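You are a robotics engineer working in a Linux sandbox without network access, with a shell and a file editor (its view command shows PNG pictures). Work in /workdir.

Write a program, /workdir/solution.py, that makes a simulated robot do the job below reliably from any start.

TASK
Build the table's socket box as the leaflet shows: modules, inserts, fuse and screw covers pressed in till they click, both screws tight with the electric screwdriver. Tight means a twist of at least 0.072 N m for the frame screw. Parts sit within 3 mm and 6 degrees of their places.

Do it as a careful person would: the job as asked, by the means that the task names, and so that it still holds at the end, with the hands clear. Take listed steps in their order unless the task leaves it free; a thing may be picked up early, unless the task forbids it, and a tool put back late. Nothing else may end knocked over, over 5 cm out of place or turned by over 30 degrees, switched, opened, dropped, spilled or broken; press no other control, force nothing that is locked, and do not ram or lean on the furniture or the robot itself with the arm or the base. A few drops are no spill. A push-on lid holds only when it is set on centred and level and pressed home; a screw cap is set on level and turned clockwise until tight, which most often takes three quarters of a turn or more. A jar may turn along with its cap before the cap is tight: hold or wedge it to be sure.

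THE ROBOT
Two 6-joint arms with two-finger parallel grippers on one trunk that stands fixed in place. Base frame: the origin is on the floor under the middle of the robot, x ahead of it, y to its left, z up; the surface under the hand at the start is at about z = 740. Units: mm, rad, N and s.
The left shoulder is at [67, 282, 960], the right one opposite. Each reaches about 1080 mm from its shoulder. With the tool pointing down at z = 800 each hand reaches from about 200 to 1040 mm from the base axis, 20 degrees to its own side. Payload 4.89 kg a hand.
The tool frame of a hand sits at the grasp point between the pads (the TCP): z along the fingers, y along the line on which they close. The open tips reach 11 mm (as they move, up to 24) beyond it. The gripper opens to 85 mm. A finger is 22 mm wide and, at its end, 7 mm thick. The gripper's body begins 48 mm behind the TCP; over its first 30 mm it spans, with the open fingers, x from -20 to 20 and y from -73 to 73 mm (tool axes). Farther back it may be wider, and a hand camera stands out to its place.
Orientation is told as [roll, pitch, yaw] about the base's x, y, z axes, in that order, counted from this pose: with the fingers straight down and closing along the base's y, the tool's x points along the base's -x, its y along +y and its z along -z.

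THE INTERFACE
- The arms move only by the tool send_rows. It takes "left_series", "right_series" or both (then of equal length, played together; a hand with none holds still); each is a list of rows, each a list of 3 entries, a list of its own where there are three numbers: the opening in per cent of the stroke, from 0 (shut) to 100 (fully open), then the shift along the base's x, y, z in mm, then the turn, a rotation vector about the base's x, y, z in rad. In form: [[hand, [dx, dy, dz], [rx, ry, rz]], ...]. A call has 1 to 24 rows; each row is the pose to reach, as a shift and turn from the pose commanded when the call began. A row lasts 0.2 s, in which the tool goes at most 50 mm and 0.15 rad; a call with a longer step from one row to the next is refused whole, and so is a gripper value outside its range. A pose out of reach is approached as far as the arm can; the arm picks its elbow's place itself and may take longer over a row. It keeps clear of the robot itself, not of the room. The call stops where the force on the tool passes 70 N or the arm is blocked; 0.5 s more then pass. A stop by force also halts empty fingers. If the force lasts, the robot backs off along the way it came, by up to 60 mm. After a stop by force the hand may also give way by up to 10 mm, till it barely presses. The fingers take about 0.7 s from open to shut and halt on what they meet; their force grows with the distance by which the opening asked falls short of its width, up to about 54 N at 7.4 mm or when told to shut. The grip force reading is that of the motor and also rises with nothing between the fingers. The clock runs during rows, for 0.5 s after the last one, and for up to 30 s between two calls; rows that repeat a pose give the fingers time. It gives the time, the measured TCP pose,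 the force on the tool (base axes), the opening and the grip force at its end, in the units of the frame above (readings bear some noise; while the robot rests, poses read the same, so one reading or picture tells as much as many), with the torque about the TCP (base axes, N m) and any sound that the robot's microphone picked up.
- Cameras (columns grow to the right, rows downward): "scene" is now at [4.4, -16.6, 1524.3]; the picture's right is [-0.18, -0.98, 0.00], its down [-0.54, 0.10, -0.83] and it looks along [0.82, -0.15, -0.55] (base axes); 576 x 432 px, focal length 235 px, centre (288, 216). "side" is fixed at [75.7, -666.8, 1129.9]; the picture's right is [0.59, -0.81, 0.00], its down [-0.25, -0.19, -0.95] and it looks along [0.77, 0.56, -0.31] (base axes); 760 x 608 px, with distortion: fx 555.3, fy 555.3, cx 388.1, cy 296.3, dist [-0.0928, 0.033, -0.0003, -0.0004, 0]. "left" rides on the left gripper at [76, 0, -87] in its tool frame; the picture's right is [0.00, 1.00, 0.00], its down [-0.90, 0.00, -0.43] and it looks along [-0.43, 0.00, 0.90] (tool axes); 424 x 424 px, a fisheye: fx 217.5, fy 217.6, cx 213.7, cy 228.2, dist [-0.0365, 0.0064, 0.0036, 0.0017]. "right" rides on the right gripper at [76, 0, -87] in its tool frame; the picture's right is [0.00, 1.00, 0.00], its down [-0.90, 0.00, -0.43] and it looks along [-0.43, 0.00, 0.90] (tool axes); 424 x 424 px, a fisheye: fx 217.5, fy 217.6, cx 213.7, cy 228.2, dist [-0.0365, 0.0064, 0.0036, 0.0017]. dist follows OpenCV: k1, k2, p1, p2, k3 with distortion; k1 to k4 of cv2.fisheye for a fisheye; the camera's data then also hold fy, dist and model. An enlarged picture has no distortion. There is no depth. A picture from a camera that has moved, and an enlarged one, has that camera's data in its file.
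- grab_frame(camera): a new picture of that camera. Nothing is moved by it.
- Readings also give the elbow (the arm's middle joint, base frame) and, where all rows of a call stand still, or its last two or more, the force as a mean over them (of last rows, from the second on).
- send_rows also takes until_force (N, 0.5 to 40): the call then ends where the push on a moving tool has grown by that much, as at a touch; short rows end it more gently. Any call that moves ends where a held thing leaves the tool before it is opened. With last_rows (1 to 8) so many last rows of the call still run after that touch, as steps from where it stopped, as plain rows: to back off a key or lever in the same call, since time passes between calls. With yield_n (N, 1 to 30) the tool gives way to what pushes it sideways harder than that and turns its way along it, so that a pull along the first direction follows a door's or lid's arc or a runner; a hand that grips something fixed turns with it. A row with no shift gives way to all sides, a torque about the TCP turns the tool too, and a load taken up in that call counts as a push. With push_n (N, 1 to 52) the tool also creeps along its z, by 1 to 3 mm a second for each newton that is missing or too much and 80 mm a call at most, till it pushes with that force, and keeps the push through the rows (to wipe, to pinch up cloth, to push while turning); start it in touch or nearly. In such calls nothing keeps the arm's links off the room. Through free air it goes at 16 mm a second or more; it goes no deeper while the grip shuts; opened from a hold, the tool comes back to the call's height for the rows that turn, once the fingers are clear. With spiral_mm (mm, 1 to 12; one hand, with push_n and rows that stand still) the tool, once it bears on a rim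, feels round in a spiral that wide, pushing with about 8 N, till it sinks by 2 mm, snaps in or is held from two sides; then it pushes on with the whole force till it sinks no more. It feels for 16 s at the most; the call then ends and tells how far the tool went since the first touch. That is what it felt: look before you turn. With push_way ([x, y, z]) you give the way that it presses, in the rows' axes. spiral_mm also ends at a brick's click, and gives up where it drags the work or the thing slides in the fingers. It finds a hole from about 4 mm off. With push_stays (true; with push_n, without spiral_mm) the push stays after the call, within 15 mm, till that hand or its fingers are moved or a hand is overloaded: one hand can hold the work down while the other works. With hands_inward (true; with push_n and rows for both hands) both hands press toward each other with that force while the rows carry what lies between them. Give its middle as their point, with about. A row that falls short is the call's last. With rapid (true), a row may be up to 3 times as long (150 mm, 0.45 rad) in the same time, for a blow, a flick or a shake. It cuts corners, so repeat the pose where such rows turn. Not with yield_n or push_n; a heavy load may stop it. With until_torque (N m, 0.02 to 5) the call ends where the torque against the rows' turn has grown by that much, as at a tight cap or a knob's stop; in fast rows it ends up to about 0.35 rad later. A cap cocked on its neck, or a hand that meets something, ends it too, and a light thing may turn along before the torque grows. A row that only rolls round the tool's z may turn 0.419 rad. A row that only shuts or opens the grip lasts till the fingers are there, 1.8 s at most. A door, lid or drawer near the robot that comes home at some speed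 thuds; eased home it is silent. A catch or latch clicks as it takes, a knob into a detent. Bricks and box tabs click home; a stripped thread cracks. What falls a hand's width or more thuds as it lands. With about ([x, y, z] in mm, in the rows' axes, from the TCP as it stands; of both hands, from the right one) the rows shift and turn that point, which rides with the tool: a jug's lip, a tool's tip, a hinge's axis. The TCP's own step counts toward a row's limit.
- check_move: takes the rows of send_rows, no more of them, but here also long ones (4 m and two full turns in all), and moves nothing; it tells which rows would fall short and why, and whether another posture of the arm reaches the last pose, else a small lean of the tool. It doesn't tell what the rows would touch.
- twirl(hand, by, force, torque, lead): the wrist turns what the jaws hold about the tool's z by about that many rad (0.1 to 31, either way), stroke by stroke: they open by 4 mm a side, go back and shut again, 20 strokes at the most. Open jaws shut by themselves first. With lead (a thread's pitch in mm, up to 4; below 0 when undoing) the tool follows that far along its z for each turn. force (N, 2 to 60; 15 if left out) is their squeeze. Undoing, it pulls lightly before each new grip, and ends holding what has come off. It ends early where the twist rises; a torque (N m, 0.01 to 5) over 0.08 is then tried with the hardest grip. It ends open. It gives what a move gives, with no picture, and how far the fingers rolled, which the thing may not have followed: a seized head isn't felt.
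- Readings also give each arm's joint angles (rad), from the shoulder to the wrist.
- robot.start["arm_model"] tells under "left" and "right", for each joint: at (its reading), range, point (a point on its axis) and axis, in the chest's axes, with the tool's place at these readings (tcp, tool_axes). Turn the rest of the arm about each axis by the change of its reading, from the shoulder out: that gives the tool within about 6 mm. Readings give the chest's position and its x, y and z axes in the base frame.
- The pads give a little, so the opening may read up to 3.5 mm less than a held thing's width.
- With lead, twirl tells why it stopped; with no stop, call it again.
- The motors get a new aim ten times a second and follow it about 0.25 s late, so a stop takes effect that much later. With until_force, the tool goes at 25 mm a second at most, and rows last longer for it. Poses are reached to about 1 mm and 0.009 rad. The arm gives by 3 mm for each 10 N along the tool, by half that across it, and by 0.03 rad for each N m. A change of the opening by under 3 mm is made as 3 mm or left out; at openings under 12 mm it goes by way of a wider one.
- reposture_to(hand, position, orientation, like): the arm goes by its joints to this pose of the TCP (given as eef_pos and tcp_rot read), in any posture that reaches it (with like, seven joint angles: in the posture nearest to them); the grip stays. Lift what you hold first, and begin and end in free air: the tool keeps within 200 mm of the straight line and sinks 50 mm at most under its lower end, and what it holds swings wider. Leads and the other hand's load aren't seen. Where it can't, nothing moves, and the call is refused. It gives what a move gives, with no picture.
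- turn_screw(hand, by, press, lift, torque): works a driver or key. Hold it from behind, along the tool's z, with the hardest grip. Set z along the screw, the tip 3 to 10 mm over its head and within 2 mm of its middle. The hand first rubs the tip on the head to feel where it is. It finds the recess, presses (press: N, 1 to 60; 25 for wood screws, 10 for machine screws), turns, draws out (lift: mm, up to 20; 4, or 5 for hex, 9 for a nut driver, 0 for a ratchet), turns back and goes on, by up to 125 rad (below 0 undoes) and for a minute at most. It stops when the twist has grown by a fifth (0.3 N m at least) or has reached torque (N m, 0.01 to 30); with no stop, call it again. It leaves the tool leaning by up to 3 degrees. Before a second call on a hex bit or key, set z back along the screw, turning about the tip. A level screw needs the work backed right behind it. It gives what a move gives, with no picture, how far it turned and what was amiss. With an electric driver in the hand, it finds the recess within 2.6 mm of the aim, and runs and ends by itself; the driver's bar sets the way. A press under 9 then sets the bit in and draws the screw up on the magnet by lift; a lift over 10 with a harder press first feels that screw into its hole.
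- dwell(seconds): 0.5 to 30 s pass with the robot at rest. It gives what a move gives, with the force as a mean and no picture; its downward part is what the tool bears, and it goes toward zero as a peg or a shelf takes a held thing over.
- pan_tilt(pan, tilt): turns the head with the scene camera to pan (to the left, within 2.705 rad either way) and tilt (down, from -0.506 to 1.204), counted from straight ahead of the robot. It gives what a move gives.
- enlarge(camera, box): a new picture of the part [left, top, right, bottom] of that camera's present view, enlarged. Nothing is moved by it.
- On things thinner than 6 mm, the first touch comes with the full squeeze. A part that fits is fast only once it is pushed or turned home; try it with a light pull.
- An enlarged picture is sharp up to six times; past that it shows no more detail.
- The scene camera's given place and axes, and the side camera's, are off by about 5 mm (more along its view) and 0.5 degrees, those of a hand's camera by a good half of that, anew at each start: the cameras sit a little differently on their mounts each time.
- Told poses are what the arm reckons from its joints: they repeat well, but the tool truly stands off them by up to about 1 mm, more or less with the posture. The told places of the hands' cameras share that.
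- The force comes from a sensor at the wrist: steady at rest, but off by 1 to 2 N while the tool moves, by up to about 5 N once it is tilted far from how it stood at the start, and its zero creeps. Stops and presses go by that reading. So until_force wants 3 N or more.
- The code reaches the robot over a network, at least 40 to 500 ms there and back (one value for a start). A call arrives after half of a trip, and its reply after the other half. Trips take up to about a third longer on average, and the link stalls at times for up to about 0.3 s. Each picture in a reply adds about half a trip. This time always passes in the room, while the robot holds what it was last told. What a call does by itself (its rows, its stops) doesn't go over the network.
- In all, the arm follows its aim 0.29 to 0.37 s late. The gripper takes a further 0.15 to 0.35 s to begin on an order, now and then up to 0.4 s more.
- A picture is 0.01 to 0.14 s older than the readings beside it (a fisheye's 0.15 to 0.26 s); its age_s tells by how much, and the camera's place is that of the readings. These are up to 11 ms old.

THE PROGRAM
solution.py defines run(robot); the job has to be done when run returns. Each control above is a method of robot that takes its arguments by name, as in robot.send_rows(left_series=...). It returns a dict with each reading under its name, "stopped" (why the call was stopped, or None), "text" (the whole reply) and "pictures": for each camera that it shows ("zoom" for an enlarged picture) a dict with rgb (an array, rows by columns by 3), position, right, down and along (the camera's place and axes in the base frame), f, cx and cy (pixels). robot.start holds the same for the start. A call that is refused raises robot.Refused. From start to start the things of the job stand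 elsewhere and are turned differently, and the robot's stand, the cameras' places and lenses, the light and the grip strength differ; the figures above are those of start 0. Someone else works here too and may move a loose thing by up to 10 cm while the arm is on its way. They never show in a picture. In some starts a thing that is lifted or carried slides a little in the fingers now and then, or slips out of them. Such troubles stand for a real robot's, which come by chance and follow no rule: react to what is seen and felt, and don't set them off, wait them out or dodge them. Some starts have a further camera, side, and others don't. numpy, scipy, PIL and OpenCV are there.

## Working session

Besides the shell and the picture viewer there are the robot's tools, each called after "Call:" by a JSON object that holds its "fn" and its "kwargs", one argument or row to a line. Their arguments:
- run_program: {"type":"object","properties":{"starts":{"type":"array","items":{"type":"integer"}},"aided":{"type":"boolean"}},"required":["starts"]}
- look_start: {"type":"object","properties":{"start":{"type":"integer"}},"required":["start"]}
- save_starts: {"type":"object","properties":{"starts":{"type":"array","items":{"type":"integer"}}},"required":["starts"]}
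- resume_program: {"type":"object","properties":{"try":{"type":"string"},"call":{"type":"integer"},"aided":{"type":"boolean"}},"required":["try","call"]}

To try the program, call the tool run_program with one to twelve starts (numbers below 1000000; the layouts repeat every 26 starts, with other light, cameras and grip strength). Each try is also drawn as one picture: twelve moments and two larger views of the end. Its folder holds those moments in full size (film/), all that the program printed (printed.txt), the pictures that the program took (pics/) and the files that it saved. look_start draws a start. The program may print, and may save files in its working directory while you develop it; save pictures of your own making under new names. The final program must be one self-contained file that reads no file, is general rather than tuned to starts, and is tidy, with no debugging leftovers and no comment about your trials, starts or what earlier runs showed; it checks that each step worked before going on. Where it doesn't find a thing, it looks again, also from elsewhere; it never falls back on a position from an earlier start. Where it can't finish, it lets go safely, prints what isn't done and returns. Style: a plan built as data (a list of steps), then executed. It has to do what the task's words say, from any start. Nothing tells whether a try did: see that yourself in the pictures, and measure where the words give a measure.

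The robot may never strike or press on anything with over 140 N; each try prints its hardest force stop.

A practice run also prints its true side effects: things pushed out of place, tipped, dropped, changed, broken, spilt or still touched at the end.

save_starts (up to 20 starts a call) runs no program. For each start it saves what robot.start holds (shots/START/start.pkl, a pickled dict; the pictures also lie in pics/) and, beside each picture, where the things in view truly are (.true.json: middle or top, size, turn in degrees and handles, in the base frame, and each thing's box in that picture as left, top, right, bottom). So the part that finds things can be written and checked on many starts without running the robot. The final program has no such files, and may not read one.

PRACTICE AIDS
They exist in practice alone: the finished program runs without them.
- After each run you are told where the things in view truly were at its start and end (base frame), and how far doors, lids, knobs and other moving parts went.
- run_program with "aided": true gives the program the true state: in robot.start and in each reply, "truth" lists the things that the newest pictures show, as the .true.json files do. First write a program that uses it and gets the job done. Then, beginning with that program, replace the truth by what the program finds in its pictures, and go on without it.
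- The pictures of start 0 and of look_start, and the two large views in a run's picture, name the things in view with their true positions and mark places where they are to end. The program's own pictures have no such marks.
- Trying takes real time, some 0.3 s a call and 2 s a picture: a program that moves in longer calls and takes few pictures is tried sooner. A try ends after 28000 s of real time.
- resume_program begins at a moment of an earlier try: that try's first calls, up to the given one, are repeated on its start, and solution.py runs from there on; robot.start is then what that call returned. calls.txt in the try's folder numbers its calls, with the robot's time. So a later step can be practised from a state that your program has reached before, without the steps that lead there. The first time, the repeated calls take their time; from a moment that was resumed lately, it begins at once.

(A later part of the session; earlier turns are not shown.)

```bash
cd /workdir && cat src/30_shapes.py src/35_parts.py
```

```text
# ----------------------------------------------------------------------------
# Shapes: the edges, colours and bulk of things, in their own frames
# ----------------------------------------------------------------------------

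class Boxes:
    """Solid boxes, which block the view and the way."""

    def __init__(self, poses=(), halves=()):
        self.poses, self.halves = np.reshape(poses, (-1, 4, 4)), np.reshape(halves, (-1, 3))

    @staticmethod
    def between(low, high, axes=None):
        box = Boxes(pose(np.add(low, high) / 2), np.abs(np.subtract(high, low)) / 2)
        return box.moved(pose(axes=axes))

    def __add__(self, other):
        return Boxes(np.concatenate([self.poses, other.poses]), np.concatenate([self.halves, other.halves]))

    def moved(self, t):
        return Boxes(t @ self.poses, self.halves)

    def grown(self, by):
        return Boxes(self.poses, np.maximum(self.halves + by, 0.01))

    def corners(self):
        signs = np.array(list(itertools.product((-1, 1), repeat=3)))
        return apply(self.poses, self.halves[:, None] * signs)

    def points(self, spacing=16.0):
        """Points throughout the boxes, their corners among them."""
        grids = [itertools.product(*(np.linspace(-h, h, 2 + int(2 * h / spacing)) for h in half)) for half in self.halves]
        return np.vstack([apply(box, list(points)) for box, points in zip(self.poses, grids)])

    def near(self, points, distance):
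        """Those boxes that may come within this distance of the points."""
        points, corners = np.reshape(points, (-1, 3)), self.corners()
        keep = ((corners.min(1) < points.max(0) + distance) & (corners.max(1) > points.min(0) - distance)).all(1)
        return Boxes(self.poses[keep], self.halves[keep])

    def distance(self, points, limit=70.0):
        """From each point to the nearest box, up to the limit; below zero inside one."""
        flat = points.reshape(-1, 3)
        least = np.array(np.broadcast_to(limit, points.shape[:-1]), float).ravel()
        close, corners = np.arange(len(flat)), self.corners()
        for k in np.argsort(-corners[..., 2].max(1)):
            low, high, box = corners[k].min(0), corners[k].max(0), self.poses[k]
            some = close = close[flat[close, 2] - least[close] < high[2]]
            for axis in (1, 0):
                some = some[np.abs(flat[some, axis] - box[axis, 3]) < (high - low)[axis] / 2 + least[some]]
            beyond = np.abs((flat[some] - box[:3, 3]) @ box[:3, :3]) - self.halves[k]
            outside = np.linalg.norm(np.maximum(beyond, 0), axis=1)
            least[some] = np.minimum(least[some], outside + np.minimum(beyond.max(1), 0))
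        return least.reshape(points.shape[:-1])

    def hide(self, points, eye):
        """Which of the points are hidden from the eye."""
        if not len(self.poses) or not len(points):
            return np.zeros(len(points), bool)
        back = inverse(self.poses)
        start = apply(back, points)
        rays = point_of(back, eye)[:, None] - start
        rays = np.where(np.abs(rays) < 1e-9, 1e-9, rays)
        middle, spread = -start / rays, self.halves[:, None] / np.abs(rays)
        enter, leave = (middle - spread).max(-1), (middle + spread).min(-1)
        return ((enter < leave) & (leave > 0) & (enter < 1)).any(0)


def rectangle(half_x, half_y, x=0.0, y=0.0):
    return np.array([(-half_x, -half_y), (half_x, -half_y), (half_x, half_y), (-half_x, half_y)]) + (x, y)


def circle(radius, x=0.0, y=0.0):
    """A polygon whose sides touch the circle at their middles."""
    corners = heading(np.arange(24) * math.tau / 24)[:, :2]
    return corners * radius / math.cos(math.pi / 24) + (x, y)


def within(outline, point, margin):
    return cv2.pointPolygonTest(np.float32(outline), (float(point[0]), float(point[1])), True) > margin


class Shape:
    """A thing as the camera and the fingers meet it.

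    edges: rows of the centre of the rounding (3), the direction (3), the normals of the two
    faces (3 each), the rounding's radius, and how clear the edge is when both faces show.
    spots: rows of a point on the surface (3) and its normal (3); colours: what each looks like.
    tells: the point, normal and colour of those spots that show which way round it lies.
    """

    def __init__(self, spacing):
        self.spacing = spacing
        self.edges, self.spots, self.colours = np.zeros((0, 14)), np.zeros((0, 6)), np.zeros(0, "U12")
        self.boxes, self.tells = Boxes(), []

    @property
    def middle(self):
        return (self.edges[:, :3].min(0) + self.edges[:, :3].max(0)) / 2

    @property
    def size(self):
        return np.linalg.norm(np.ptp(self.edges[:, :3], axis=0))

    def edge(self, a, b, first, second, rounding=0.0, crease=None, inset=0.0):
        a, b, first, second = (np.asarray(v, float) for v in (a, b, first, second))
        length, way = np.linalg.norm(b - a) - 2 * inset, unit(b - a)
        count = max(1, round(length / self.spacing))
        start = a + inset * way - rounding * (first + second) / (1 + first @ second)
        crease = 1 / (1 + 3 * rounding ** 2) if crease is None else crease
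        rows = [[*(start + way * length * (k + 0.5) / count), *way, *first, *second, rounding, crease]
                for k in range(count)]
        self.edges = np.vstack([self.edges, rows])
        return self

    def spot(self, point, normal, colour):
        self.spots = np.vstack([self.spots, [*point, *normal]])
        self.colours = np.append(self.colours, colour)
        return self

    def tell(self, point, normal, colour):
        self.tells.append((np.array(point, float), normal, colour))
        return self

    @staticmethod
    def sides(outline, z):
        corners = np.column_stack([outline, np.full(len(outline), z)])
        return [(a, b, unit(np.cross(b - a, Z))) for a, b in zip(corners, np.roll(corners, -1, 0))]

    def rim(self, outline, z, up=1, outward=1, rounding=0.0):
        """The edge round a level face, or (outward -1) round a hole or (0) a print on it."""
        for a, b, normal in self.sides(outline, z):
            self.edge(a, b, up * Z, outward * normal if outward else up * Z, rounding,
                      inset=0 if len(outline) > 20 else rounding + 0.3)
        return self

    def face(self, outline, z, colour, up=1, margin=1.0):
        low, high = outline.min(0) + 1.5 * margin, outline.max(0) - 1.5 * margin
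        counts = np.maximum(((high - low) / (2 * self.spacing)).round().astype(int) + 1, 2)
        for point in itertools.product(*map(np.linspace, low, high, counts)):
            if within(outline, point, margin / 2):
                self.spot((*point, z), up * Z, colour)
        return self

    def walls(self, outline, low, high, colour, rounding=0.0):
        sides = self.sides(outline, 0)
        for (a, b, normal), (_, _, following) in zip(sides, sides[1:] + sides[:1]):
            if np.cross(normal, following)[2] > 0:
                self.edge(b + low * Z, b + high * Z, normal, following, rounding, inset=rounding + 0.3)
            count = max(1, round(np.linalg.norm(b - a) / (4 * self.spacing)))
            for k, level in itertools.product(range(count if colour else 0), (0.3, 0.7)):
                self.spot(a + (b - a) * (k + 0.5) / count + (low + level * (high - low)) * Z, normal, colour)
        return self

    def prism(self, outline, low, high, colour, rounding=0.0):
        self.rim(outline, high, 1, 1, rounding).rim(outline, low, -1, 1, rounding)
        self.face(outline, high, colour).face(outline, low, colour, -1)
        return self.walls(outline, low, high, colour, rounding)

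    def solid(self, low, high, axes=None):
        self.boxes += Boxes.between(low, high, axes)
        return self

    def block(self, half_x, half_y, low, high, colour, rounding=0.0):
        self.prism(rectangle(half_x, half_y), low, high, colour, rounding)
        return self.solid((-half_x, -half_y, low), (half_x, half_y, high))

    def turned(self, profile, colour):
        """A body of revolution about z; the profile gives (radius, z) from the bottom up."""
        profile = np.array(profile, float)
        normals = unit(np.diff(profile, axis=0)[:, ::-1] * (1, -1))
        for (radius, z), below, above in zip(profile[1:], normals, normals[1:]):
            bend = below[0] * above[1] - below[1] * above[0]
            for a, b, out in self.sides(circle(radius), z) if bend > 0 else ():
                self.edge(a, b, below[0] * out + below[1] * Z, above[0] * out + above[1] * Z, crease=bend ** 4)
        for (radius, low), (upper, high), normal in zip(profile, profile[1:], normals):
            count = round(math.hypot(upper - radius, high - low) / (2 * self.spacing))
            for k, out in itertools.product((np.arange(count) + 0.5) / max(count, 1), heading(np.arange(10) * 0.628)):
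                self.spot((radius + k * (upper - radius)) * out + (low + k * (high - low)) * Z,
                          normal[0] * out + normal[1] * Z, colour)
            for angle in np.arange(4) * math.pi / 2 if radius == upper else ():
                first, second = heading(angle), heading(angle + math.pi / 2)
                corner = radius * (first + second)
                self.edge(corner + low * Z, corner + high * Z, first, second, radius, crease=0, inset=0.2)
                self.solid((-0.92 * radius, -0.38 * radius, low), (0.92 * radius, 0.38 * radius, high),
                           turn(angle / 2 * Z))
        return self

    def blank(self, outline, z):
        """Leaves open what this part of the top face looks like."""
        keep = [normal_z < 0.9 or abs(height - z) > 4 or not within(outline, (x, y), -1)
                for x, y, height, _, _, normal_z in self.spots]
        self.spots, self.colours = self.spots[keep], self.colours[keep]
        return self

    def mark(self, outline, z, colour=None, hole=False):
        """A print on the top face, or a hole in it."""
        self.blank(outline, z).rim(outline, z, outward=-1 if hole else 0)
        return self.face(outline, z, colour) if colour else self

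    def add(self, other, place):
        """Takes in another shape, which stands at this place."""
        for name in ("edges", "spots"):
            rows = getattr(other, name).copy()
            for first in range(0, min(12, rows.shape[1]), 3):
                rows[:, first:first + 3] = rows[:, first:first + 3] @ place[:3, :3].T
            rows[:, :3] += place[:3, 3]
            setattr(self, name, np.vstack([getattr(self, name), rows]))
        self.colours = np.concatenate([self.colours, other.colours])
        self.boxes += other.boxes.moved(place)
        return self


# ----------------------------------------------------------------------------
# The parts. Each stands in its own frame as it does in the finished box:
# x to the right as seen from the FRONT label, z up, the origin in its middle
# ----------------------------------------------------------------------------

BAYS = 49.0 * (np.arange(6) - 2.5)
SCREW_X, POCKET_X, FUSE_X, SLOT_X = 155.0, 10.5, 11.0, 173.5


def housing_shape():
    end = np.array([(179, -28), (179, -10.5), (173.5, -10.5), (173.5, -15.5), (164.5, -15.5),
                    (164.5, 15.5), (173.5, 15.5), (173.5, 10.5), (179, 10.5), (179, 28)])
    outline = np.vstack([end, -end])
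    shape = Shape(2.0).solid((-179, -28, -20), (179, 28, -12))
    for a, b, normal in shape.sides(outline, 20):
        shape.edge(a, b, Z, normal, inset=0.3)
    shape.walls(rectangle(179, 28), -20, 20, None).face(outline, 20, "aluminium")
    for x in BAYS:
        shape.mark(rectangle(23, 23, x), 20, "aluminium", hole=True)
    for x in BAYS[1:] - 24.5:
        shape.solid((x - 1.5, -28, -20), (x + 1.5, 28, 20))
    for sign in (-1, 1):
        shape.mark(circle(2.7, sign * SCREW_X), 20, hole=True)
        shape.solid((-179, sign * 23, -20), (179, sign * 28, 20))
        shape.solid((sign * 145.5, -28, -20), (sign * 179, 28, 20))
    for x in (-139, -145, -133, -87, -81, -75):
        shape.tell((x, -28, 2.5), -Y, "yellow").tell((-x, 28, 2.5), Y, "not yellow")
    return shape


def frame_shape():
    shape = Shape(2.0).prism(rectangle(179, 28), -5.5, 5.5, "black", 0.6)
    window = rectangle(146.5, 23.4)
    shape.mark(window, 5.5, hole=True).rim(window, -5.5, -1, -1)
    for sign in (-1, 1):
        shape.mark(circle(3.25, sign * SCREW_X), 5.5, hole=True)
        shape.solid((-179, sign * 23.4, -5.5), (179, sign * 28, 5.5))
        shape.solid((sign * 146.5, -28, -5.5), (sign * 179, 28, 5.5))
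        for x in np.linspace(-140, 140, 40):
            shape.spot((x, sign * 25.6, 5.5), Z, "black")
    return shape


def module_shape(colour):
    shape, top, foot = Shape(2.0), rectangle(22.5, 22.5), rectangle(22.2, 22.2)
    shape.rim(top, 22, rounding=0.3).face(top, 22, colour).walls(top, -6.5, 22, colour, 0.3)
    shape.rim(foot, -22, -1, 1, 1.8).face(foot, -22, colour, -1).walls(foot, -22, -6.5, colour, 1.8)
    return shape.solid((-22.2, -22.2, -22), (22.2, 22.2, 6)).solid((-22.5, -22.5, -6.5), (22.5, 22.5, 22))


def switch_shape():
    shape = module_shape("black").mark(rectangle(7, 13, -10.3), 25, "red")
    return shape.mark(circle(6.5, FUSE_X), 22, hole=True).solid((-17.3, -13, 22), (-3.3, 13, 25))


def mains_shape():
    shape = module_shape("white").mark(circle(19.5), 22, "white", hole=True)
    shape.boxes = Boxes.between((-22.2, -22.2, -22), (22.2, 22.2, 6.5))
    for angle in np.arange(4) * math.pi / 2:
        shape.solid((19.5, -22.5, -6.5), (22.5, 22.5, 22), turn(angle * Z))
        shape.solid((19.5, -8, 6.5), (23.5, 8, 22), turn((angle + math.pi / 4) * Z))
        shape.tell(9.5 * heading(angle) + 6.5 * Z, Z, "white" if angle % math.pi else "hole")
    return shape


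def charger_shape():
    shape = module_shape("teal")
    for y in (-7.7, 7.7):
        shape.mark(rectangle(8, 3, 0, y), 22, "not teal").tell((0, y, 22), Z, "not teal").tell((y, 0, 22), Z, "teal")
    return shape


def carrier_shape(colour):
    shape = module_shape(colour)
    for x in (-POCKET_X, POCKET_X):
        shape.mark(rectangle(7.95, 8.95, x), 22, "hole", hole=True)
    return shape


def tee_shape(colour):
    half = np.array([(-8.5, -15), (-0.5, -15), (-0.5, -10), (8.5, -10)])
    shape = Shape(1.2).prism(np.vstack([half, half[::-1] * (1, -1)]), -13, 13, colour, 1.0)
    return shape.solid((-8.5, -15, -13), (-0.5, 15, 13)).solid((-0.5, -10, -13), (8.5, 10, 13))


def insert_shape(colour):
    shape = Shape(1.2).block(7.5, 8.5, -13, 13, colour, 1.3).blank(rectangle(6, 7), 13)
    for x, y in rectangle(1.0, 1.5):
        shape.tell((x, y, 13), Z, "not " + colour).tell((x, y, -13), -Z, colour)
    return shape


def fuse_shape():
    shape = Shape(1.2).turned([(2.7, -12), (4.7, -12), (6, -10.2), (6, 13), (5, 14), (0, 14)], "orange")
    shape.turned([(0, -14), (1.7, -14), (2.7, -13), (2.7, -12)], "steel")
    for x, y in rectangle(0.8, 0.8):
        shape.tell((x, y, 14), Z, "orange").tell((x, y, -14), -Z, "not orange")
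    return shape


def screw_shape():
    profile = [(0, -10), (1.6, -10), (2.4, -9), (2.4, 5.8), (4.5, 5.8), (4.5, 8.5), (3.5, 9.5), (0, 9.5)]
    return Shape(0.8).turned(profile, "steel")


def cover_shape():
    return Shape(0.8).turned([(0, -5), (7.6, -5), (7.6, -1.71), (7.7, -1.7), (7.7, 3.5), (4.6, 4.6), (0, 5)], "white")


def finger_shape():
    """The two pads of the open gripper, in the tool frame."""
    shape, tip = Shape(1.0), tip_length(STROKE)
    for sign in (-1, 1):
        inner, strip, outer = (sign * (STROKE / 2 + y) for y in (0.44, 2.03, 7.1))
        root = tip - 37.03
        shape.edge((-PAD_HALF, inner, root), (-PAD_HALF, inner, tip - 7), -X, -sign * Y)
        for y in (strip, outer):
            shape.edge((PAD_HALF, y, root), (PAD_HALF, y, tip - 7), X, X)
        shape.edge((PAD_HALF, strip, root), (PAD_HALF, outer, root), X, X, inset=0.5)
        shape.edge((PAD_HALF, inner, tip), (PAD_HALF, outer, tip), X, Z, 4.03, crease=0, inset=0.8)
    return shape


def leaflet_shape():
    """The lower part of the leaning leaflet; x runs along its foot."""
    back = turn(-0.44 * X)
    sheet = Shape(8.0).edge((-210, 0, 0), (210, 0, 0), -Y, -Y)
    for x in (-210, 210):
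        sheet.edge((x, 0, 0), (x, 0, 100), -Y, -Y)
    for x, z in itertools.product(np.linspace(-200, 200, 25), (6, 20, 35)):
        sheet.spot((x, 0, z), -Y, "white")
    shape = Shape(8.0).add(sheet, pose(axes=back)).solid((-212, 0, 0), (212, 60, 297), back)
    return shape.solid((-212, 50, 0), (212, 200, 20))


def block_shape():
    shape = Shape(3.0).block(57, 17.5, -7.5, 7.5, "wood")
    for x, radius in ((-41.3, 2.7), (0, 2.7), (41.3, 6.3)):
        shape.mark(circle(radius, x), 7.5, hole=True)
    return shape


def stand_shape():
    return Shape(3.0).block(52.5, 35, -35, 35, "wood", 0.3).mark(circle(5.3), 35, hole=True)


BIT = 75.0      # how far the tip of the driver's bit lies under its body


def driver_shape():
    """The electric screwdriver, from the tip of its bit; the red end of its bar points along -y."""
    shape = Shape(2.0).block(20.9, 20.9, BIT, BIT + 108, "orange", 5.7)
    shape.turned([(3, BIT - 20), (12.5, BIT - 20), (14.5, BIT - 18), (14.5, BIT)], "black")
    shape.turned([(3, 10), (3, BIT - 20)], "steel")
    return shape.add(Shape(1.5).block(4, 10, BIT - 13.7, BIT - 5.3, "red", 0.6), pose([0, -21, 0]))


@dataclass
class Hold:
    """Two faces to grip: how far apart, where (a box between them), and how much of them (mm2)."""
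    closing: np.ndarray
    width: float
    low: tuple
    high: tuple
    area: float
    cost: float = 0.0


UPRIGHT, ON_ITS_BACK, ON_ITS_SIDE = np.eye(3), turn(math.pi / 2 * Y), turn(math.pi / 2 * X)
END_FOR_END, SCREW_REST = turn(math.pi * X), turn(math.radians(81) * Y)


@dataclass(eq=False)
class Kind:
    """One kind of part."""
    shape: Shape
    symmetry: int = 1           # how many turns about its z leave it the same; 0 if it is round
    holds: tuple = ()
    rests: tuple = (UPRIGHT,)   # the ways in which it may be set down, the usual one first
    twin: np.ndarray = None     # a turn after which it looks much the same, but for its tells
    sink: float = 0.0           # how far it goes down from the rim of its place till it is home
    guided: float = 0.0         # how far of that the fingers must take it
    top: float = 0.0            # the height of the face on which it is pressed home
    pressing: float = 0.0       # the opening of the fingers that press it

    def height(self, axes):
        """How high its origin is above the table when it rests with these axes."""
        edges = self.shape.edges
        return -(edges[:, :3] @ axes[2] - edges[:, 12]).min()

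    def swing(self, place):
        """By how much its heading may have been mistaken."""
        if self.symmetry == 0 and abs(place[2, 2]) > 0.9:
            return 0.0
        return math.pi if self.shape.size < 150 else 16 / self.shape.size

    def alike(self):
        """The turns that leave it the same."""
        count = self.symmetry or 24
        return pose(axes=turn(np.arange(count)[:, None] * math.tau / count * Z))


def module(shape, symmetry=2, top=22.0, pressing=0.0):
    holds = (Hold(Y, 45, (-22, 0, -6), (22, 0, 22), 280), Hold(X, 45, (0, -22, -6), (0, 22, 22), 280))
    return Kind(shape, symmetry, holds, twin=turn(math.pi / 2 * Z), sink=32, guided=16, top=top, pressing=pressing)


def tee(colour):
    holds = (Hold(X, 17, (0, -9, -12), (0, 9, 12), 170), Hold(Y, 30, (-8, 0, -12), (-1, 0, 12), 80, 0.1))
    return Kind(tee_shape(colour), 1, holds, sink=26, guided=10, top=13)


def insert(colour):
    holds = (Hold(Y, 17, (-7, 0, -12), (7, 0, 12), 130), Hold(X, 15, (0, -8, -12), (0, 8, 12), 140),
             Hold(Z, 26, (-7, -8, 0), (7, 8, 0), 150))
    return Kind(insert_shape(colour), 2, holds, (ON_ITS_BACK, UPRIGHT), END_FOR_END, sink=23, guided=9, top=13)


KINDS = {
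    "leaflet": Kind(leaflet_shape()),
    "stand": Kind(stand_shape(), 2),
    "block": Kind(block_shape()),
    "driver": Kind(driver_shape(), 1, (Hold(X, 42, (0, -15, BIT + 62), (0, 15, BIT + 102), 600),)),
    "housing": Kind(housing_shape(), 1, twin=turn(math.pi * Z),
                    holds=(Hold(Y, 56, (-11, 0, -18), (11, 0, 20), 550), Hold(X, 3, (0, -12, -5), (0, 12, 20), 300, 0.5))),
    "frame": Kind(frame_shape(), 2, (Hold(Y, 56, (-11, 0, -5), (11, 0, 5), 200),
                                     Hold(Y, 4.6, (-11, 25.7, -5), (11, 25.7, 5), 200)), sink=12, guided=12),
    "switch": module(switch_shape(), 1, pressing=32),
    "mains": module(mains_shape(), top=6.5),
    "charger": module(charger_shape()),
    "grey carrier": module(carrier_shape("grey")),
    "beige carrier": module(carrier_shape("beige")),
    "inlet": tee("black"),
    "grommet": tee("red"),
    "fuse": Kind(fuse_shape(), 0, (Hold(Y, 12, (0, 0, -10), (0, 0, 13), 11), Hold(Z, 28, (-2, -2, 0), (2, 2, 0), 25, 1.0)),
                 (ON_ITS_BACK,), END_FOR_END, sink=22, guided=8, top=14),
    "cover": Kind(cover_shape(), 0, (Hold(Y, 15.4, (-1, 0, -2), (1, 0, 3), 18),), sink=3.7, guided=3.7, top=5),
    "screw": Kind(screw_shape(), 0, (Hold(Y, 9, (-1.5, 0, 5.5), (1.5, 0, 8.5), 16), Hold(SCREW_REST.T @ X, 19.5, (-1, -1, 0), (1, 1, 0), 9, 1.0)),
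                  (SCREW_REST,), sink=15.8, guided=4),
    **{f"{colour} insert": insert(colour) for colour in ("blue", "yellow", "purple", "green")},
}
```

```bash
cd /workdir && cat src/40_vision.py src/50_motion.py
```

```text
# ----------------------------------------------------------------------------
# Vision: laying shapes over pictures
# ----------------------------------------------------------------------------

def sample(image, pixels):
    """The image's values at these pixels, which have the form (rows, columns, 2)."""
    return cv2.remap(image, np.float32(pixels), None, cv2.INTER_LINEAR, borderMode=cv2.BORDER_REPLICATE)


# Tint (log of red and of blue over green), its tolerance, and the range of the log brightness,
# all in a light that gives the table its usual green and the brightness 1.
TABLE_GREEN = np.array([0.86, 1.0, 0.87])
COLOURS = {
    "table": (-0.15, -0.14, 0.07, -0.9, 0.4), "aluminium": (-0.03, 0.0, 0.08, -0.8, 2.0),
    "white": (-0.01, -0.03, 0.08, -0.15, 2.0), "grey": (-0.03, 0.01, 0.08, -0.9, 0.15),
    "black": (0.0, 0.01, 0.13, -4.0, 0.0), "hole": (0.0, -0.1, 0.5, -5.0, -0.45),
    "steel": (-0.08, -0.07, 0.14, -3.0, 2.0),
    "beige": (0.08, -0.22, 0.1, -0.6, 0.7), "wood": (0.2, -0.42, 0.14, -1.1, 0.5),
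    "teal": (-0.85, 0.0, 0.15, -1.5, 0.5), "green": (-0.65, -0.5, 0.15, -1.6, 0.4),
    "blue": (-0.45, 0.52, 0.17, -1.5, 0.5), "purple": (0.2, 0.45, 0.17, -1.6, 0.4),
    "yellow": (0.12, -1.05, 0.17, -1.2, 0.6), "orange": (0.6, -0.78, 0.2, -1.2, 0.6),
    "red": (1.0, -0.08, 0.2, -1.3, 0.6),
}


def table_colour(rgb, expected):
    """The colour of the table in this picture: that of the pixels with about the expected tint."""
    pixels = cv2.blur(rgb, (3, 3))[::4, ::4].reshape(-1, 3) + 3.0
    tint = np.log(pixels / expected)
    alike = np.linalg.norm(tint - tint.mean(1, keepdims=True), axis=1) < 0.06
    return np.median(pixels[alike], 0) if alike.mean() > 0.1 else expected


def colour_map(picture, name):
    """How well each pixel has this colour, from 0 to 1."""
    if name.startswith("not "):
        return 1 - colour_map(picture, name[4:])
    cache = picture.cache
    if "tint" not in cache:
        even = (cv2.GaussianBlur(np.float32(picture.rgb), (0, 0), 0.8) + 3) * np.float32(
            TABLE_GREEN / table_colour(picture.rgb, picture.table))
        cache["tint"], cache["light"] = np.log(even[..., ::2] / even[..., 1:2]), np.log(even.mean(2))
    if name not in cache:
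        *usual, tolerance, darkest, lightest = COLOURS[name]
        usual, tint, light = np.float32(usual), cache["tint"], cache["light"]
        if usual @ usual > 0.22:        # glare and shade pale or deepen a strong colour
            usual = usual * np.clip(tint @ usual / (usual @ usual), 0.55, 1.5)[..., None]
        match = np.clip(2 - 1.5 * np.linalg.norm(tint - usual, axis=2) / tolerance, 0, 1)
        match *= np.clip(0.5 + 5 * np.minimum(light - darkest, lightest - light), 0, 1)
        if name == "steel":             # it mirrors the table, and shows by its glints and shades
            patchy = np.abs(light - cv2.medianBlur(light, 5)) + np.abs(light - cv2.blur(light, (11, 11)))
            match *= np.clip(cv2.blur(patchy, (3, 3)) / 0.06 - 0.5, 0, 1)
        cache[name] = match
    return cache[name]


def hand_boxes(opening):
    """The gripper as boxes in the tool frame, for what it hides."""
    half, tip, boxes = opening / 2, tip_length(opening), Boxes.between((-38, -42, -130), (32, 42, -62))
    boxes += Boxes.between((-20, -30, -70), (20, 30, -48))
    for sign in (-1, 1):
        boxes += Boxes.between((-11, sign * (half + 0.3), tip - 38), (11, sign * (half + 7.5), tip - 1))
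        boxes += Boxes.between((-8, sign * (half + 7), tip - 38), (8, sign * (half + 13.5), tip - 4))
        boxes += Boxes.between((-19, sign * (half - 1), tip - 56), (19, sign * (half + 30), tip - 38))
        boxes += Boxes.between((-19, sign * (half * 0.4 + 2), -70), (19, sign * (half + 40), tip - 56))
    return boxes


class View:
    """A picture together with what stands in the way in it."""

    def __init__(self, picture, others=Boxes()):
        self.picture = picture
        self.blockers = (others + hand_boxes(picture.opening).moved(picture.tool)).grown(0.5)

    def _shown(self, shape, place, local, normals):
        """Which of these surface points of the placed shape are in sight."""
        points, eye = apply(place, local), self.picture.eye
        shown = self.picture.inside(self.picture.project(points))
        blockers = self.blockers.near(np.vstack([points[shown], eye]), 0)
        shown[shown] = ~(shape.boxes.grown(-0.2).hide((local + 0.4 * normals)[shown], point_of(inverse(place), eye))
                         | blockers.hide(points[shown], eye))
        return shown

    def outline(self, shape, place):
        """The shape's visible edges: their points, their normals in the picture, their weights."""
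        centres, ways, first, second, radius, clear = np.split(shape.edges, (3, 6, 9, 12, 13), 1)
        sight = unit(point_of(inverse(place), self.picture.eye) - centres)
        a, b = (first * sight).sum(1, keepdims=True), (second * sight).sum(1, keepdims=True)
        crease = (a > 0) & (b > 0)
        normals = unit(np.where(crease, first + second, first * abs(b) + second * abs(a)))
        weights = np.where(crease, clear * (np.minimum(a, b) > 0.12), 1.0 * ((a > 0) | (b > 0)))[:, 0]
        keep = (weights > 0.05) & (np.abs((ways * sight).sum(1)) < 0.95)
        local = centres + radius * normals
        keep[keep] = self._shown(shape, place, local[keep], (normals * (1 + radius))[keep])
        points = apply(place, local[keep])
        along = unit(self.picture.project(points + ways[keep] @ place[:3, :3].T) - self.picture.project(points))
        return points, along[:, ::-1] * (1, -1), weights[keep]

    def spots(self, shape, place):
        """The shape's visible spots of colour."""
        local, normals = shape.spots[:, :3], shape.spots[:, 3:]
        keep = (unit(point_of(inverse(place), self.picture.eye) - local) * normals).sum(1) > 0.3
        keep[keep] = self._shown(shape, place, local[keep], normals[keep])
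        return apply(place, local[keep]), shape.colours[keep]

    def tells(self, shape, place):
        """For each of the shape's visible tells, how well it has its colour."""
        eye = point_of(inverse(place), self.picture.eye)
        return [look_up(colour_map(self.picture, colour)[None], 0, self.picture.project(point_of(place, point)))
                for point, normal, colour in shape.tells
                if unit(eye - point) @ normal > 0.25 and self._shown(shape, place, point[None], normal[None])[0]]

    def edge_offsets(self, pixels, across, reach):
        """How far along `across` the nearest good edge lies from each pixel, and how clear it is."""
        if "smooth" not in self.picture.cache:
            self.picture.cache["smooth"] = cv2.GaussianBlur(np.float32(self.picture.rgb), (0, 0), 0.7)
        offsets = np.arange(-math.ceil(reach) - 2, math.ceil(reach) + 2.1, 0.5)
        lines = pixels[:, None] + offsets[:, None] * across[:, None]
        along = (across[:, ::-1] * (1, -1))[:, None]
        profile = sum(sample(self.picture.cache["smooth"], lines + k * along) for k in (-2, 0, 2)) / 3
        slope = np.linalg.norm(profile[:, 4:] - profile[:, :-4], axis=2)
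        contrast = slope / (profile[:, 2:-2].mean(2) + 40)
        offsets = offsets[2:-2]
        peak = np.zeros(slope.shape, bool)
        peak[:, 1:-1] = (slope[:, 1:-1] >= slope[:, :-2]) & (slope[:, 1:-1] > slope[:, 2:])
        clarity = peak * contrast ** 2 / (contrast ** 2 + 0.09 ** 2)
        best = (clarity * contrast ** 0.3 * np.exp(-(offsets / reach) ** 2))[:, 1:-1].argmax(1) + 1
        rows = np.arange(len(pixels))
        before, top, after = (slope[rows, best + k] for k in (-1, 0, 1))
        fraction = np.clip(0.5 * (after - before) / np.maximum(2 * top - before - after, 1e-6), -1, 1)
        return offsets[best] + 0.5 * fraction, clarity[rows, best]


def firmness(axis, slide, spin, lift, lean):
    """Weights for a thing that lies against a plane: it may slide and spin in it, but hardly leave it."""
    normal = np.outer(axis, axis)
    weights = np.zeros((6, 6))
    weights[:3, :3] = normal / lift ** 2 + (np.eye(3) - normal) / slide ** 2
    weights[3:, 3:] = normal / spin ** 2 + (np.eye(3) - normal) / lean ** 2
    return weights


def fit(sights, guess, prior, reaches=(6, 4, 3, 2, 2), expected=None):
    """Moves a shape from the guess till its edges lie on those of the pictures.

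    sights: pairs of a view and the shape that it shows. Gives the pose and the share of the
    edges that were found.
    """
    place, support, pivot = guess, 0.0, None
    expected = guess if expected is None else expected
    for reach in reaches:
        outlines = [(view, *view.outline(shape, place)) for view, shape in sights]
        outlines = [outline for outline in outlines if len(outline[1]) > 5]
        if not outlines:
            return guess, 0.0
        if pivot is None:
            pivot = point_of(inverse(place), np.vstack([outline[1] for outline in outlines]).mean(0))
        middle, rows = point_of(place, pivot), []
        for view, points, across, weights in outlines:
            picture = view.picture
            pixels = picture.project(points)
            offsets, clarity = view.edge_offsets(pixels, across, reach)
            slopes = np.stack([((picture.project(points + 0.01 * e) - pixels) * across).sum(1) / 0.01
                               for e in (X, Y, Z)], 1)
            noise = math.hypot(0.4, 0.05 * picture.scale(middle))
            rows.append(np.column_stack([slopes, np.cross(points - middle, slopes), offsets]) / noise)
            rows[-1] = np.column_stack([rows[-1], weights, clarity])
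        rows = np.vstack(rows)
        jacobian, offsets, weights, clarity = rows[:, :6], rows[:, 6], rows[:, 7], rows[:, 8]
        astray = np.concatenate([point_of(expected, pivot) - middle,
                                 turn_vector(expected[:3, :3] @ place[:3, :3].T)])
        twist = np.zeros(6)
        for width in (2.0 * reach, 1.2 * reach, 0.7 * reach, 0.7 * reach):
            trust = weights * clarity / (1 + ((offsets - jacobian @ twist) / width) ** 2) ** 2
            weighted = jacobian.T * trust * min(1, 60 / weights.sum())
            twist = np.linalg.solve(weighted @ jacobian + prior, weighted @ offsets + prior @ astray)
        place = twisted(place, twist, middle)
        support = np.average(clarity / (1 + ((offsets - jacobian @ twist) / 3) ** 4), weights=weights)
    return place, support


def edge_maps(picture, spread):
    """For eight directions, how clear an edge runs within `spread` pixels of each pixel."""
    if ("edges", spread) not in picture.cache:
        smooth = cv2.GaussianBlur(np.float32(picture.rgb), (0, 0), 0.8)
        slopes = np.stack([cv2.Sobel(smooth, -1, *order) / 4 for order in ((1, 0), (0, 1))], -1)
        energy = (slopes ** 2).sum(-1)
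        main = np.take_along_axis(slopes, energy.argmax(2)[..., None, None], 2)[:, :, 0]
        contrast = energy.sum(2) / (smooth.mean(2) + 40) ** 2
        angle, maps = np.arctan2(main[..., 1], main[..., 0]), []
        for k in range(8):
            clarity = contrast / (contrast + 0.14 ** 2) * np.cos(angle - np.float32(k * math.pi / 8)) ** 6
            clarity = cv2.dilate(clarity, np.ones((spread // 2 * 2 + 1,) * 2))
            maps.append(cv2.GaussianBlur(clarity, (0, 0), 0.3 + 0.35 * spread))
        picture.cache["edges", spread] = np.stack(maps)
    return picture.cache["edges", spread]


def look_up(maps, layers, pixels):
    columns, rows = np.moveaxis(np.rint(pixels).astype(int), -1, 0)
    return maps[layers, rows.clip(0, maps.shape[1] - 1), columns.clip(0, maps.shape[2] - 1)]


def search(sights, places, shifts, step):
    """Tries every one of the places with every shift, and gives the pose that matches best."""
    best, most = places[0], -1.0
    for place in places:
        edges, colours = [np.zeros((len(shifts), 0))], [np.zeros((len(shifts), 0))]
        for view, shape in sights:
            picture = view.picture
            points, across, weights = view.outline(shape, place)
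            if len(points) > 5:
                few = np.flatnonzero(weights > 0.5)[::len(points) // 150 + 1]
                layers = np.rint(np.arctan2(across[few, 1], across[few, 0]) * 8 / math.pi).astype(int) % 8
                spread = min((1, 2, 4, 8), key=lambda n: abs(n - step * picture.scale(points.mean(0))))
                pixels = picture.project(points[few] + shifts[:, None])
                edges.append(look_up(edge_maps(picture, spread), layers, pixels))
            points, names = view.spots(shape, place)
            for name in set(names):
                pixels = picture.project(points[names == name][::len(points) // 80 + 1] + shifts[:, None])
                colours.append(look_up(colour_map(picture, name)[None], 0, pixels))
        scores = sum(found.sum(1) / (found.shape[1] + 2) for found in map(np.hstack, (edges, colours)))
        if scores.max() > most:
            best, most = shifted(place, shifts[scores.argmax()]), scores.max()
    return best


def grid(axes, reach, step):
    """Shifts along these axes, up to `reach` either way."""
    steps = np.linspace(-reach, reach, 2 * math.ceil(reach / step) + 1)
    return np.array(list(itertools.product(steps, repeat=len(axes)))) @ np.array(axes)


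def colour_share(sights, place, only=None):
    """The share of the shape's visible spots (or of those of one colour) that look as they should."""
    found = [np.zeros(0)]
    for view, shape in sights:
        points, names = view.spots(shape, place)
        for name in set(names) & {only} if only else set(names):
            pixels = view.picture.project(points[names == name])
            found.append(look_up(colour_map(view.picture, name)[None], 0, pixels))
    found = np.concatenate(found)
    return found.sum() / (len(found) + 0.5)


def locate(shape, guess, views, reach, swing, axis=Z, lift=1.0, lean=0.005):
    """Finds a shape that may be `reach` mm and `swing` rad from the guess, square to the axis.

    Gives its pose, and a score from 0 to 1 for how well the pictures bear it out.
    """
    sights = [(view, shape) for view in views]
    points = np.vstack([view.outline(shape, guess)[0] for view in views] + [np.zeros((0, 3))])
    if len(points) < 10:
        return guess, 0.0
    middle = points.mean(0)
    size = np.linalg.norm(np.cross(points - middle, axis), axis=1).mean() * 1.3
    finest = 1.5 / max(view.picture.scale(middle) for view in views)
    first = unit(np.cross(axis, guess[:3, np.abs(axis @ guess[:3, :3]).argmin()]))
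    place, step = guess, max(reach / 8, finest, size * swing / 40)
    while True:
        angles = grid([[1]], min(swing, math.pi), 1.5 * step / size)
        places = [twisted(place, np.concatenate([np.zeros(3), angle * axis]), middle) for angle in angles]
        place = search(sights, places, grid([first, np.cross(axis, first)], reach, step), step)
        if step < 2.5 * finest:
            break
        reach, swing, step = 1.5 * step, min(swing, 2 * step / size), max(step / 3, finest)
    place, support = fit(sights, place, firmness(axis, 3.0, 3.0 / size, lift, lean))
    glare = 0.4 if finest < 0.5 else 0.0        # from close by, glare may wash out a thing's colour
    return place, math.sqrt(support * max(colour_share(sights, place), glare))


def locate_held(shape, guess, view):
    """Finds a shape between the fingers, where it may have slid and swung; gives its pose and support."""
    sights, tool = [(view, shape)], view.picture.tool
    closing, snug = tool[:3, 1], firmness(tool[:3, 1], 0.1, 0.001, 0.1, 0.001)
    place, support = fit(sights, guess, snug)
    if support < 0.7:
        across = unit(np.cross(closing, guess[:3, 3] - view.picture.eye))
        nearby = search(sights, [guess], grid([across], 2, 0.2), 0.2)
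        place, support = max((place, support), fit(sights, nearby, snug, expected=guess), key=lambda pair: pair[1])
    if support < 0.7:
        slid, _ = locate(shape, guess, [view], 9, 0.35, closing, 0.1, 0.001)
        slid, better = fit(sights, slid, firmness(closing, 1, 0.02, 0.1, 0.001), (3, 2, 2), guess)
        if better > max(support + 0.15, 0.65):
            return slid, better
    return place, support


def locate_in(pictures, others, shape, guess, swing):
    """Locates a shape in those of the pictures that show most of it."""
    views = [View(picture, others) for picture in pictures]
    shown = np.array([len(view.outline(shape, guess)[0]) for view in views])
    order = [k for k in np.argsort(-shown)[:2 if shape.size < 150 else 6] if shown[k] > 0.3 * shown.max()]
    return locate(shape, guess, [views[k] for k in order], min(4 + shape.size / 9, 16), swing)


class TopView:
    """The table as seen from above, put together from several pictures."""
    CELL = 2.0
    ORIGIN, CELLS = np.array([480.0, -760.0]), (380, 760)

    def __init__(self, pictures, known):
        self.pictures, self.known = pictures, known
        self.clear = [self._clear(picture) for picture in pictures]
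        table, self.coverage = self.colour("table", TABLE)
        self.bare = table > 0.5
        _, patches = cv2.connectedComponents(cv2.morphologyEx(np.uint8(self.bare), cv2.MORPH_OPEN, np.ones((11, 11))))
        largest = np.bincount(patches.ravel(), patches.ravel() > 0).argmax()
        self.on_table = cv2.fillConvexPoly(np.zeros(self.CELLS, np.uint8),
                                           cv2.convexHull(cv2.findNonZero(np.uint8(patches == largest))), 1)

    def _clear(self, picture):
        """The pixels that show neither the hand nor a thing that is known already."""
        clear = np.ones(picture.rgb.shape[:2], np.float32)
        for corners in (self.known.grown(2) + hand_boxes(picture.opening).moved(picture.tool)).corners():
            if ((corners - picture.eye) @ picture.place[:3, 2]).min() > 5:
                cv2.fillConvexPoly(clear, cv2.convexHull(np.int32(picture.project(corners))), 0)
        return clear

    def colour(self, name, level):
        """For each cell, how well it has this colour, and how many pictures show it."""
        to_base = np.array([[0, self.CELL, self.ORIGIN[0]], [self.CELL, 0, self.ORIGIN[1]], [0, 0, level]])
        total = np.zeros(self.CELLS + (2,), np.float32)
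        for picture, clear in zip(self.pictures, self.clear):
            lens = np.array([[picture.f, 0, picture.centre[0]], [0, picture.f, picture.centre[1]], Z])
            warp = lens @ picture.place[:3, :3].T @ (to_base - np.outer(picture.eye, Z))
            layers = cv2.GaussianBlur(np.dstack([colour_map(picture, name) * clear, clear]), (0, 0),
                                      0.4 * self.CELL * picture.f / (picture.eye[2] - level))
            ahead = warp[2, 0] * np.arange(self.CELLS[1]) + warp[2, 1] * np.arange(self.CELLS[0])[:, None]
            total += (ahead + warp[2, 2] > 0)[..., None] * cv2.warpPerspective(
                layers, warp, self.CELLS[::-1], flags=cv2.INTER_LINEAR | cv2.WARP_INVERSE_MAP)
        return total[..., 0] / np.maximum(total[..., 1], 0.5), total[..., 1]

    def candidates(self, kind, shape, rest, count):
        """The poses at which the table shows a patch of the shape's main colour and its form."""
        points, normals, height = shape.spots[:, :3], shape.spots[:, 3:], kind.height(rest)
        shown = (normals @ rest[2] > 0.3) & ~shape.boxes.grown(-0.2).hide(points + 0.4 * normals, 1e5 * rest[2])
        name = Counter(shape.colours[shown]).most_common(1)[0][0]
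        spots = points[shown & (shape.colours == name)] @ rest.T
        colour, _ = self.colour(name, TABLE + height + spots[:, 2].mean())
        size, moat = np.linalg.norm(spots[:, :2], axis=1).max(), 2 + 2 * shape.spacing + 0.3 * height
        half = math.ceil((size + moat + 8) / self.CELL)
        best, headings = np.zeros(self.CELLS, np.float32), np.zeros(self.CELLS)
        for angle in np.arange(0, math.tau, min(8 / size, 0.5)):
            inner = np.zeros((2 * half + 1,) * 2, np.float32)
            np.add.at(inner, tuple(np.int32(np.rint((spots @ turn(angle * Z).T)[:, :2] / self.CELL) + half).T), 1)
            away = cv2.distanceTransform(np.uint8(inner == 0), cv2.DIST_L2, 3) * self.CELL
            outer = (away > moat) & (away < moat + 8)
            match = cv2.filter2D(colour, -1, inner / inner.sum() - 0.7 * outer / outer.sum(),
                                 borderType=cv2.BORDER_CONSTANT)
            headings[match > best] = angle
            best = np.maximum(best, match)
        best *= cv2.erode(self.on_table, np.ones((5, 25)), borderValue=0) | (size > 100)
        for _ in range(count):
            cell = np.unravel_index(best.argmax(), best.shape)
            if best[cell] < 0.15:
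                return
            yield pose([*(self.ORIGIN + self.CELL * np.array(cell)), TABLE + height], turn(headings[cell] * Z) @ rest)
            cv2.circle(best, (int(cell[1]), int(cell[0])), int(min(size, 30) / self.CELL + 4), 0, -1)

    def find(self, kind, shape):
        """The best match for this shape in the pictures: its pose and its score."""
        best = None, 0.0
        for rest in kind.rests[:1]:
            for guess in self.candidates(kind, shape, rest, 3):
                found = locate_in(self.pictures, self.known, shape, guess, kind.swing(guess))
                best = max(best, found, key=lambda pair: pair[1])
                if best[1] > 0.8:
                    return best
        return best


def calibrate(arm):
    """Finds where the hand's camera truly sits, by the open fingers in its picture."""
    picture = arm.photo(point_of(arm.tool, (0, 0, 0)), 62)
    mount = picture.place = inverse(picture.tool) @ picture.place
    view = View(picture)
    view.blockers = Boxes()
    sights = [(view, finger_shape())]
    fingers = search(sights, [pose()], grid([X, Y, Z], 10, 0.9), 0.9)
    fingers, support = fit(sights, fingers, firmness(Z, 3, 0.004, 3, 0.004), expected=pose())
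    if support > 0.8:
        arm.camera_fix = inverse(arm.mount) @ inverse(fingers) @ mount
    return support > 0.8


# ----------------------------------------------------------------------------
# Moving clear of things
# ----------------------------------------------------------------------------

ROOM_HALF_WIDTH = 770.0


def gaps(centres, radii, boxes):
    """For each set of balls, how near it comes to a box, to the table or to the room's sides."""
    if not centres.size:
        return np.zeros(centres.shape[:-2])
    nearest = np.minimum(centres[..., 2] - TABLE, ROOM_HALF_WIDTH - np.abs(centres[..., 1]))
    limit = (nearest - radii).min(-1, keepdims=True).clip(0, 36) + radii
    return (np.minimum(nearest, boxes.near(centres, limit.max()).distance(centres, limit)) - radii).min(-1)


def clearance(side, tools, balls, boxes):
    """How near the arm comes to things at each tool pose; minus infinity where it doesn't reach."""
    posture = Posture(side, tools)
    ok, out = posture.ok, np.full(len(tools), -np.inf)
    out[ok] = np.minimum(gaps(apply(tools[ok], balls[:, :3]), balls[:, 3], boxes),
                         gaps(posture.centres[ok], posture.radii, boxes))
    return out


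def route(side, start, goal, balls, boxes, height):
    """Rows that lead to the goal clear of everything, slowly where things are near.

    On its way across, the hand keeps `height` mm over the table, above things that may have been moved.
    """
    ends = np.stack([start, goal])
    rolls, room = Posture(side, ends).roll, clearance(side, ends, balls, boxes).clip(-3, 12)
    turning = abs(rolls[1] - rolls[0]) + np.linalg.norm(goal[:3, 2] - start[:3, 2])
    homeward = unit((ARM_BASE * [1, SIDES[side], 1] - ends[:, :3, 3]) * [1, 1, 0])
    detours = itertools.product((0, 12, 25, 45, 70, 110, 160, 230, 300), (0, 25, 70, 150, 260))
    for rise, pull in sorted(detours, key=lambda detour: detour[0] + 1.2 * detour[1]):
        over = ends[:, :3, 3] + pull * homeward
        over[:, 2] = np.maximum(over[:, 2], max(over[:, 2].min(), TABLE + height) + rise)
        corners = np.stack([start[:3, 3], *over, goal[:3, 3]])
        lengths = np.linalg.norm(np.diff(corners, axis=0), axis=1) + [1e-3, 120 * turning + 1e-3, 1e-3]
        marks = np.concatenate([[0], lengths.cumsum()])
        along = np.linspace(0, marks[-1], int(marks[-1] / 4) + 2)
        share = np.interp(along, marks, (0, 0, 1, 1))
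        places = np.stack([np.interp(along, marks, column) for column in corners.T], 1)
        tools = rolled_tools(side, places, start[:3, 2] + share[:, None] * (goal[:3, 2] - start[:3, 2]),
                             rolls[0] + share * (rolls[1] - rolls[0]))
        wanted = np.minimum(np.minimum(room[0] + 0.15 * along, room[1] + 0.15 * along[::-1]), 12) - 1
        check = (along > 8) if not Posture(side, start).ok else along >= 0
        if (clearance(side, tools[check][::5], balls, boxes) < wanted[check][::5]).any():
            continue
        free = clearance(side, tools, balls, boxes)
        if (free >= wanted)[check].all():
            steps = np.linalg.norm(np.diff(places, axis=0), axis=1)
            turns = np.linalg.norm(turn_vector(tools[1:, :3, :3] @ tools[:-1, :3, :3].swapaxes(1, 2)), axis=1)
            pace = np.clip(1.2 * np.maximum(free[1:], 0), 10, 42)
            time = np.concatenate([[0], np.maximum(steps / pace, turns / 0.115).cumsum()])
            rows = np.searchsorted(time, np.linspace(0, time[-1], math.ceil(time[-1]) + 1)[1:-1])
            return [*tools[rows], goal, goal]
    return None


@lru_cache(None)
def leanings():
    """Tool axes in every direction, upright or leaning about the fingers' closing line."""
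    yaws, tilts = np.radians(np.arange(0, 360, 15)), np.radians(np.arange(-45, 61, 15))
    return (turn(yaws[:, None] * Z)[:, None] @ turn(tilts[:, None] * Y) @ DOWN).reshape(-1, 3, 3)
```

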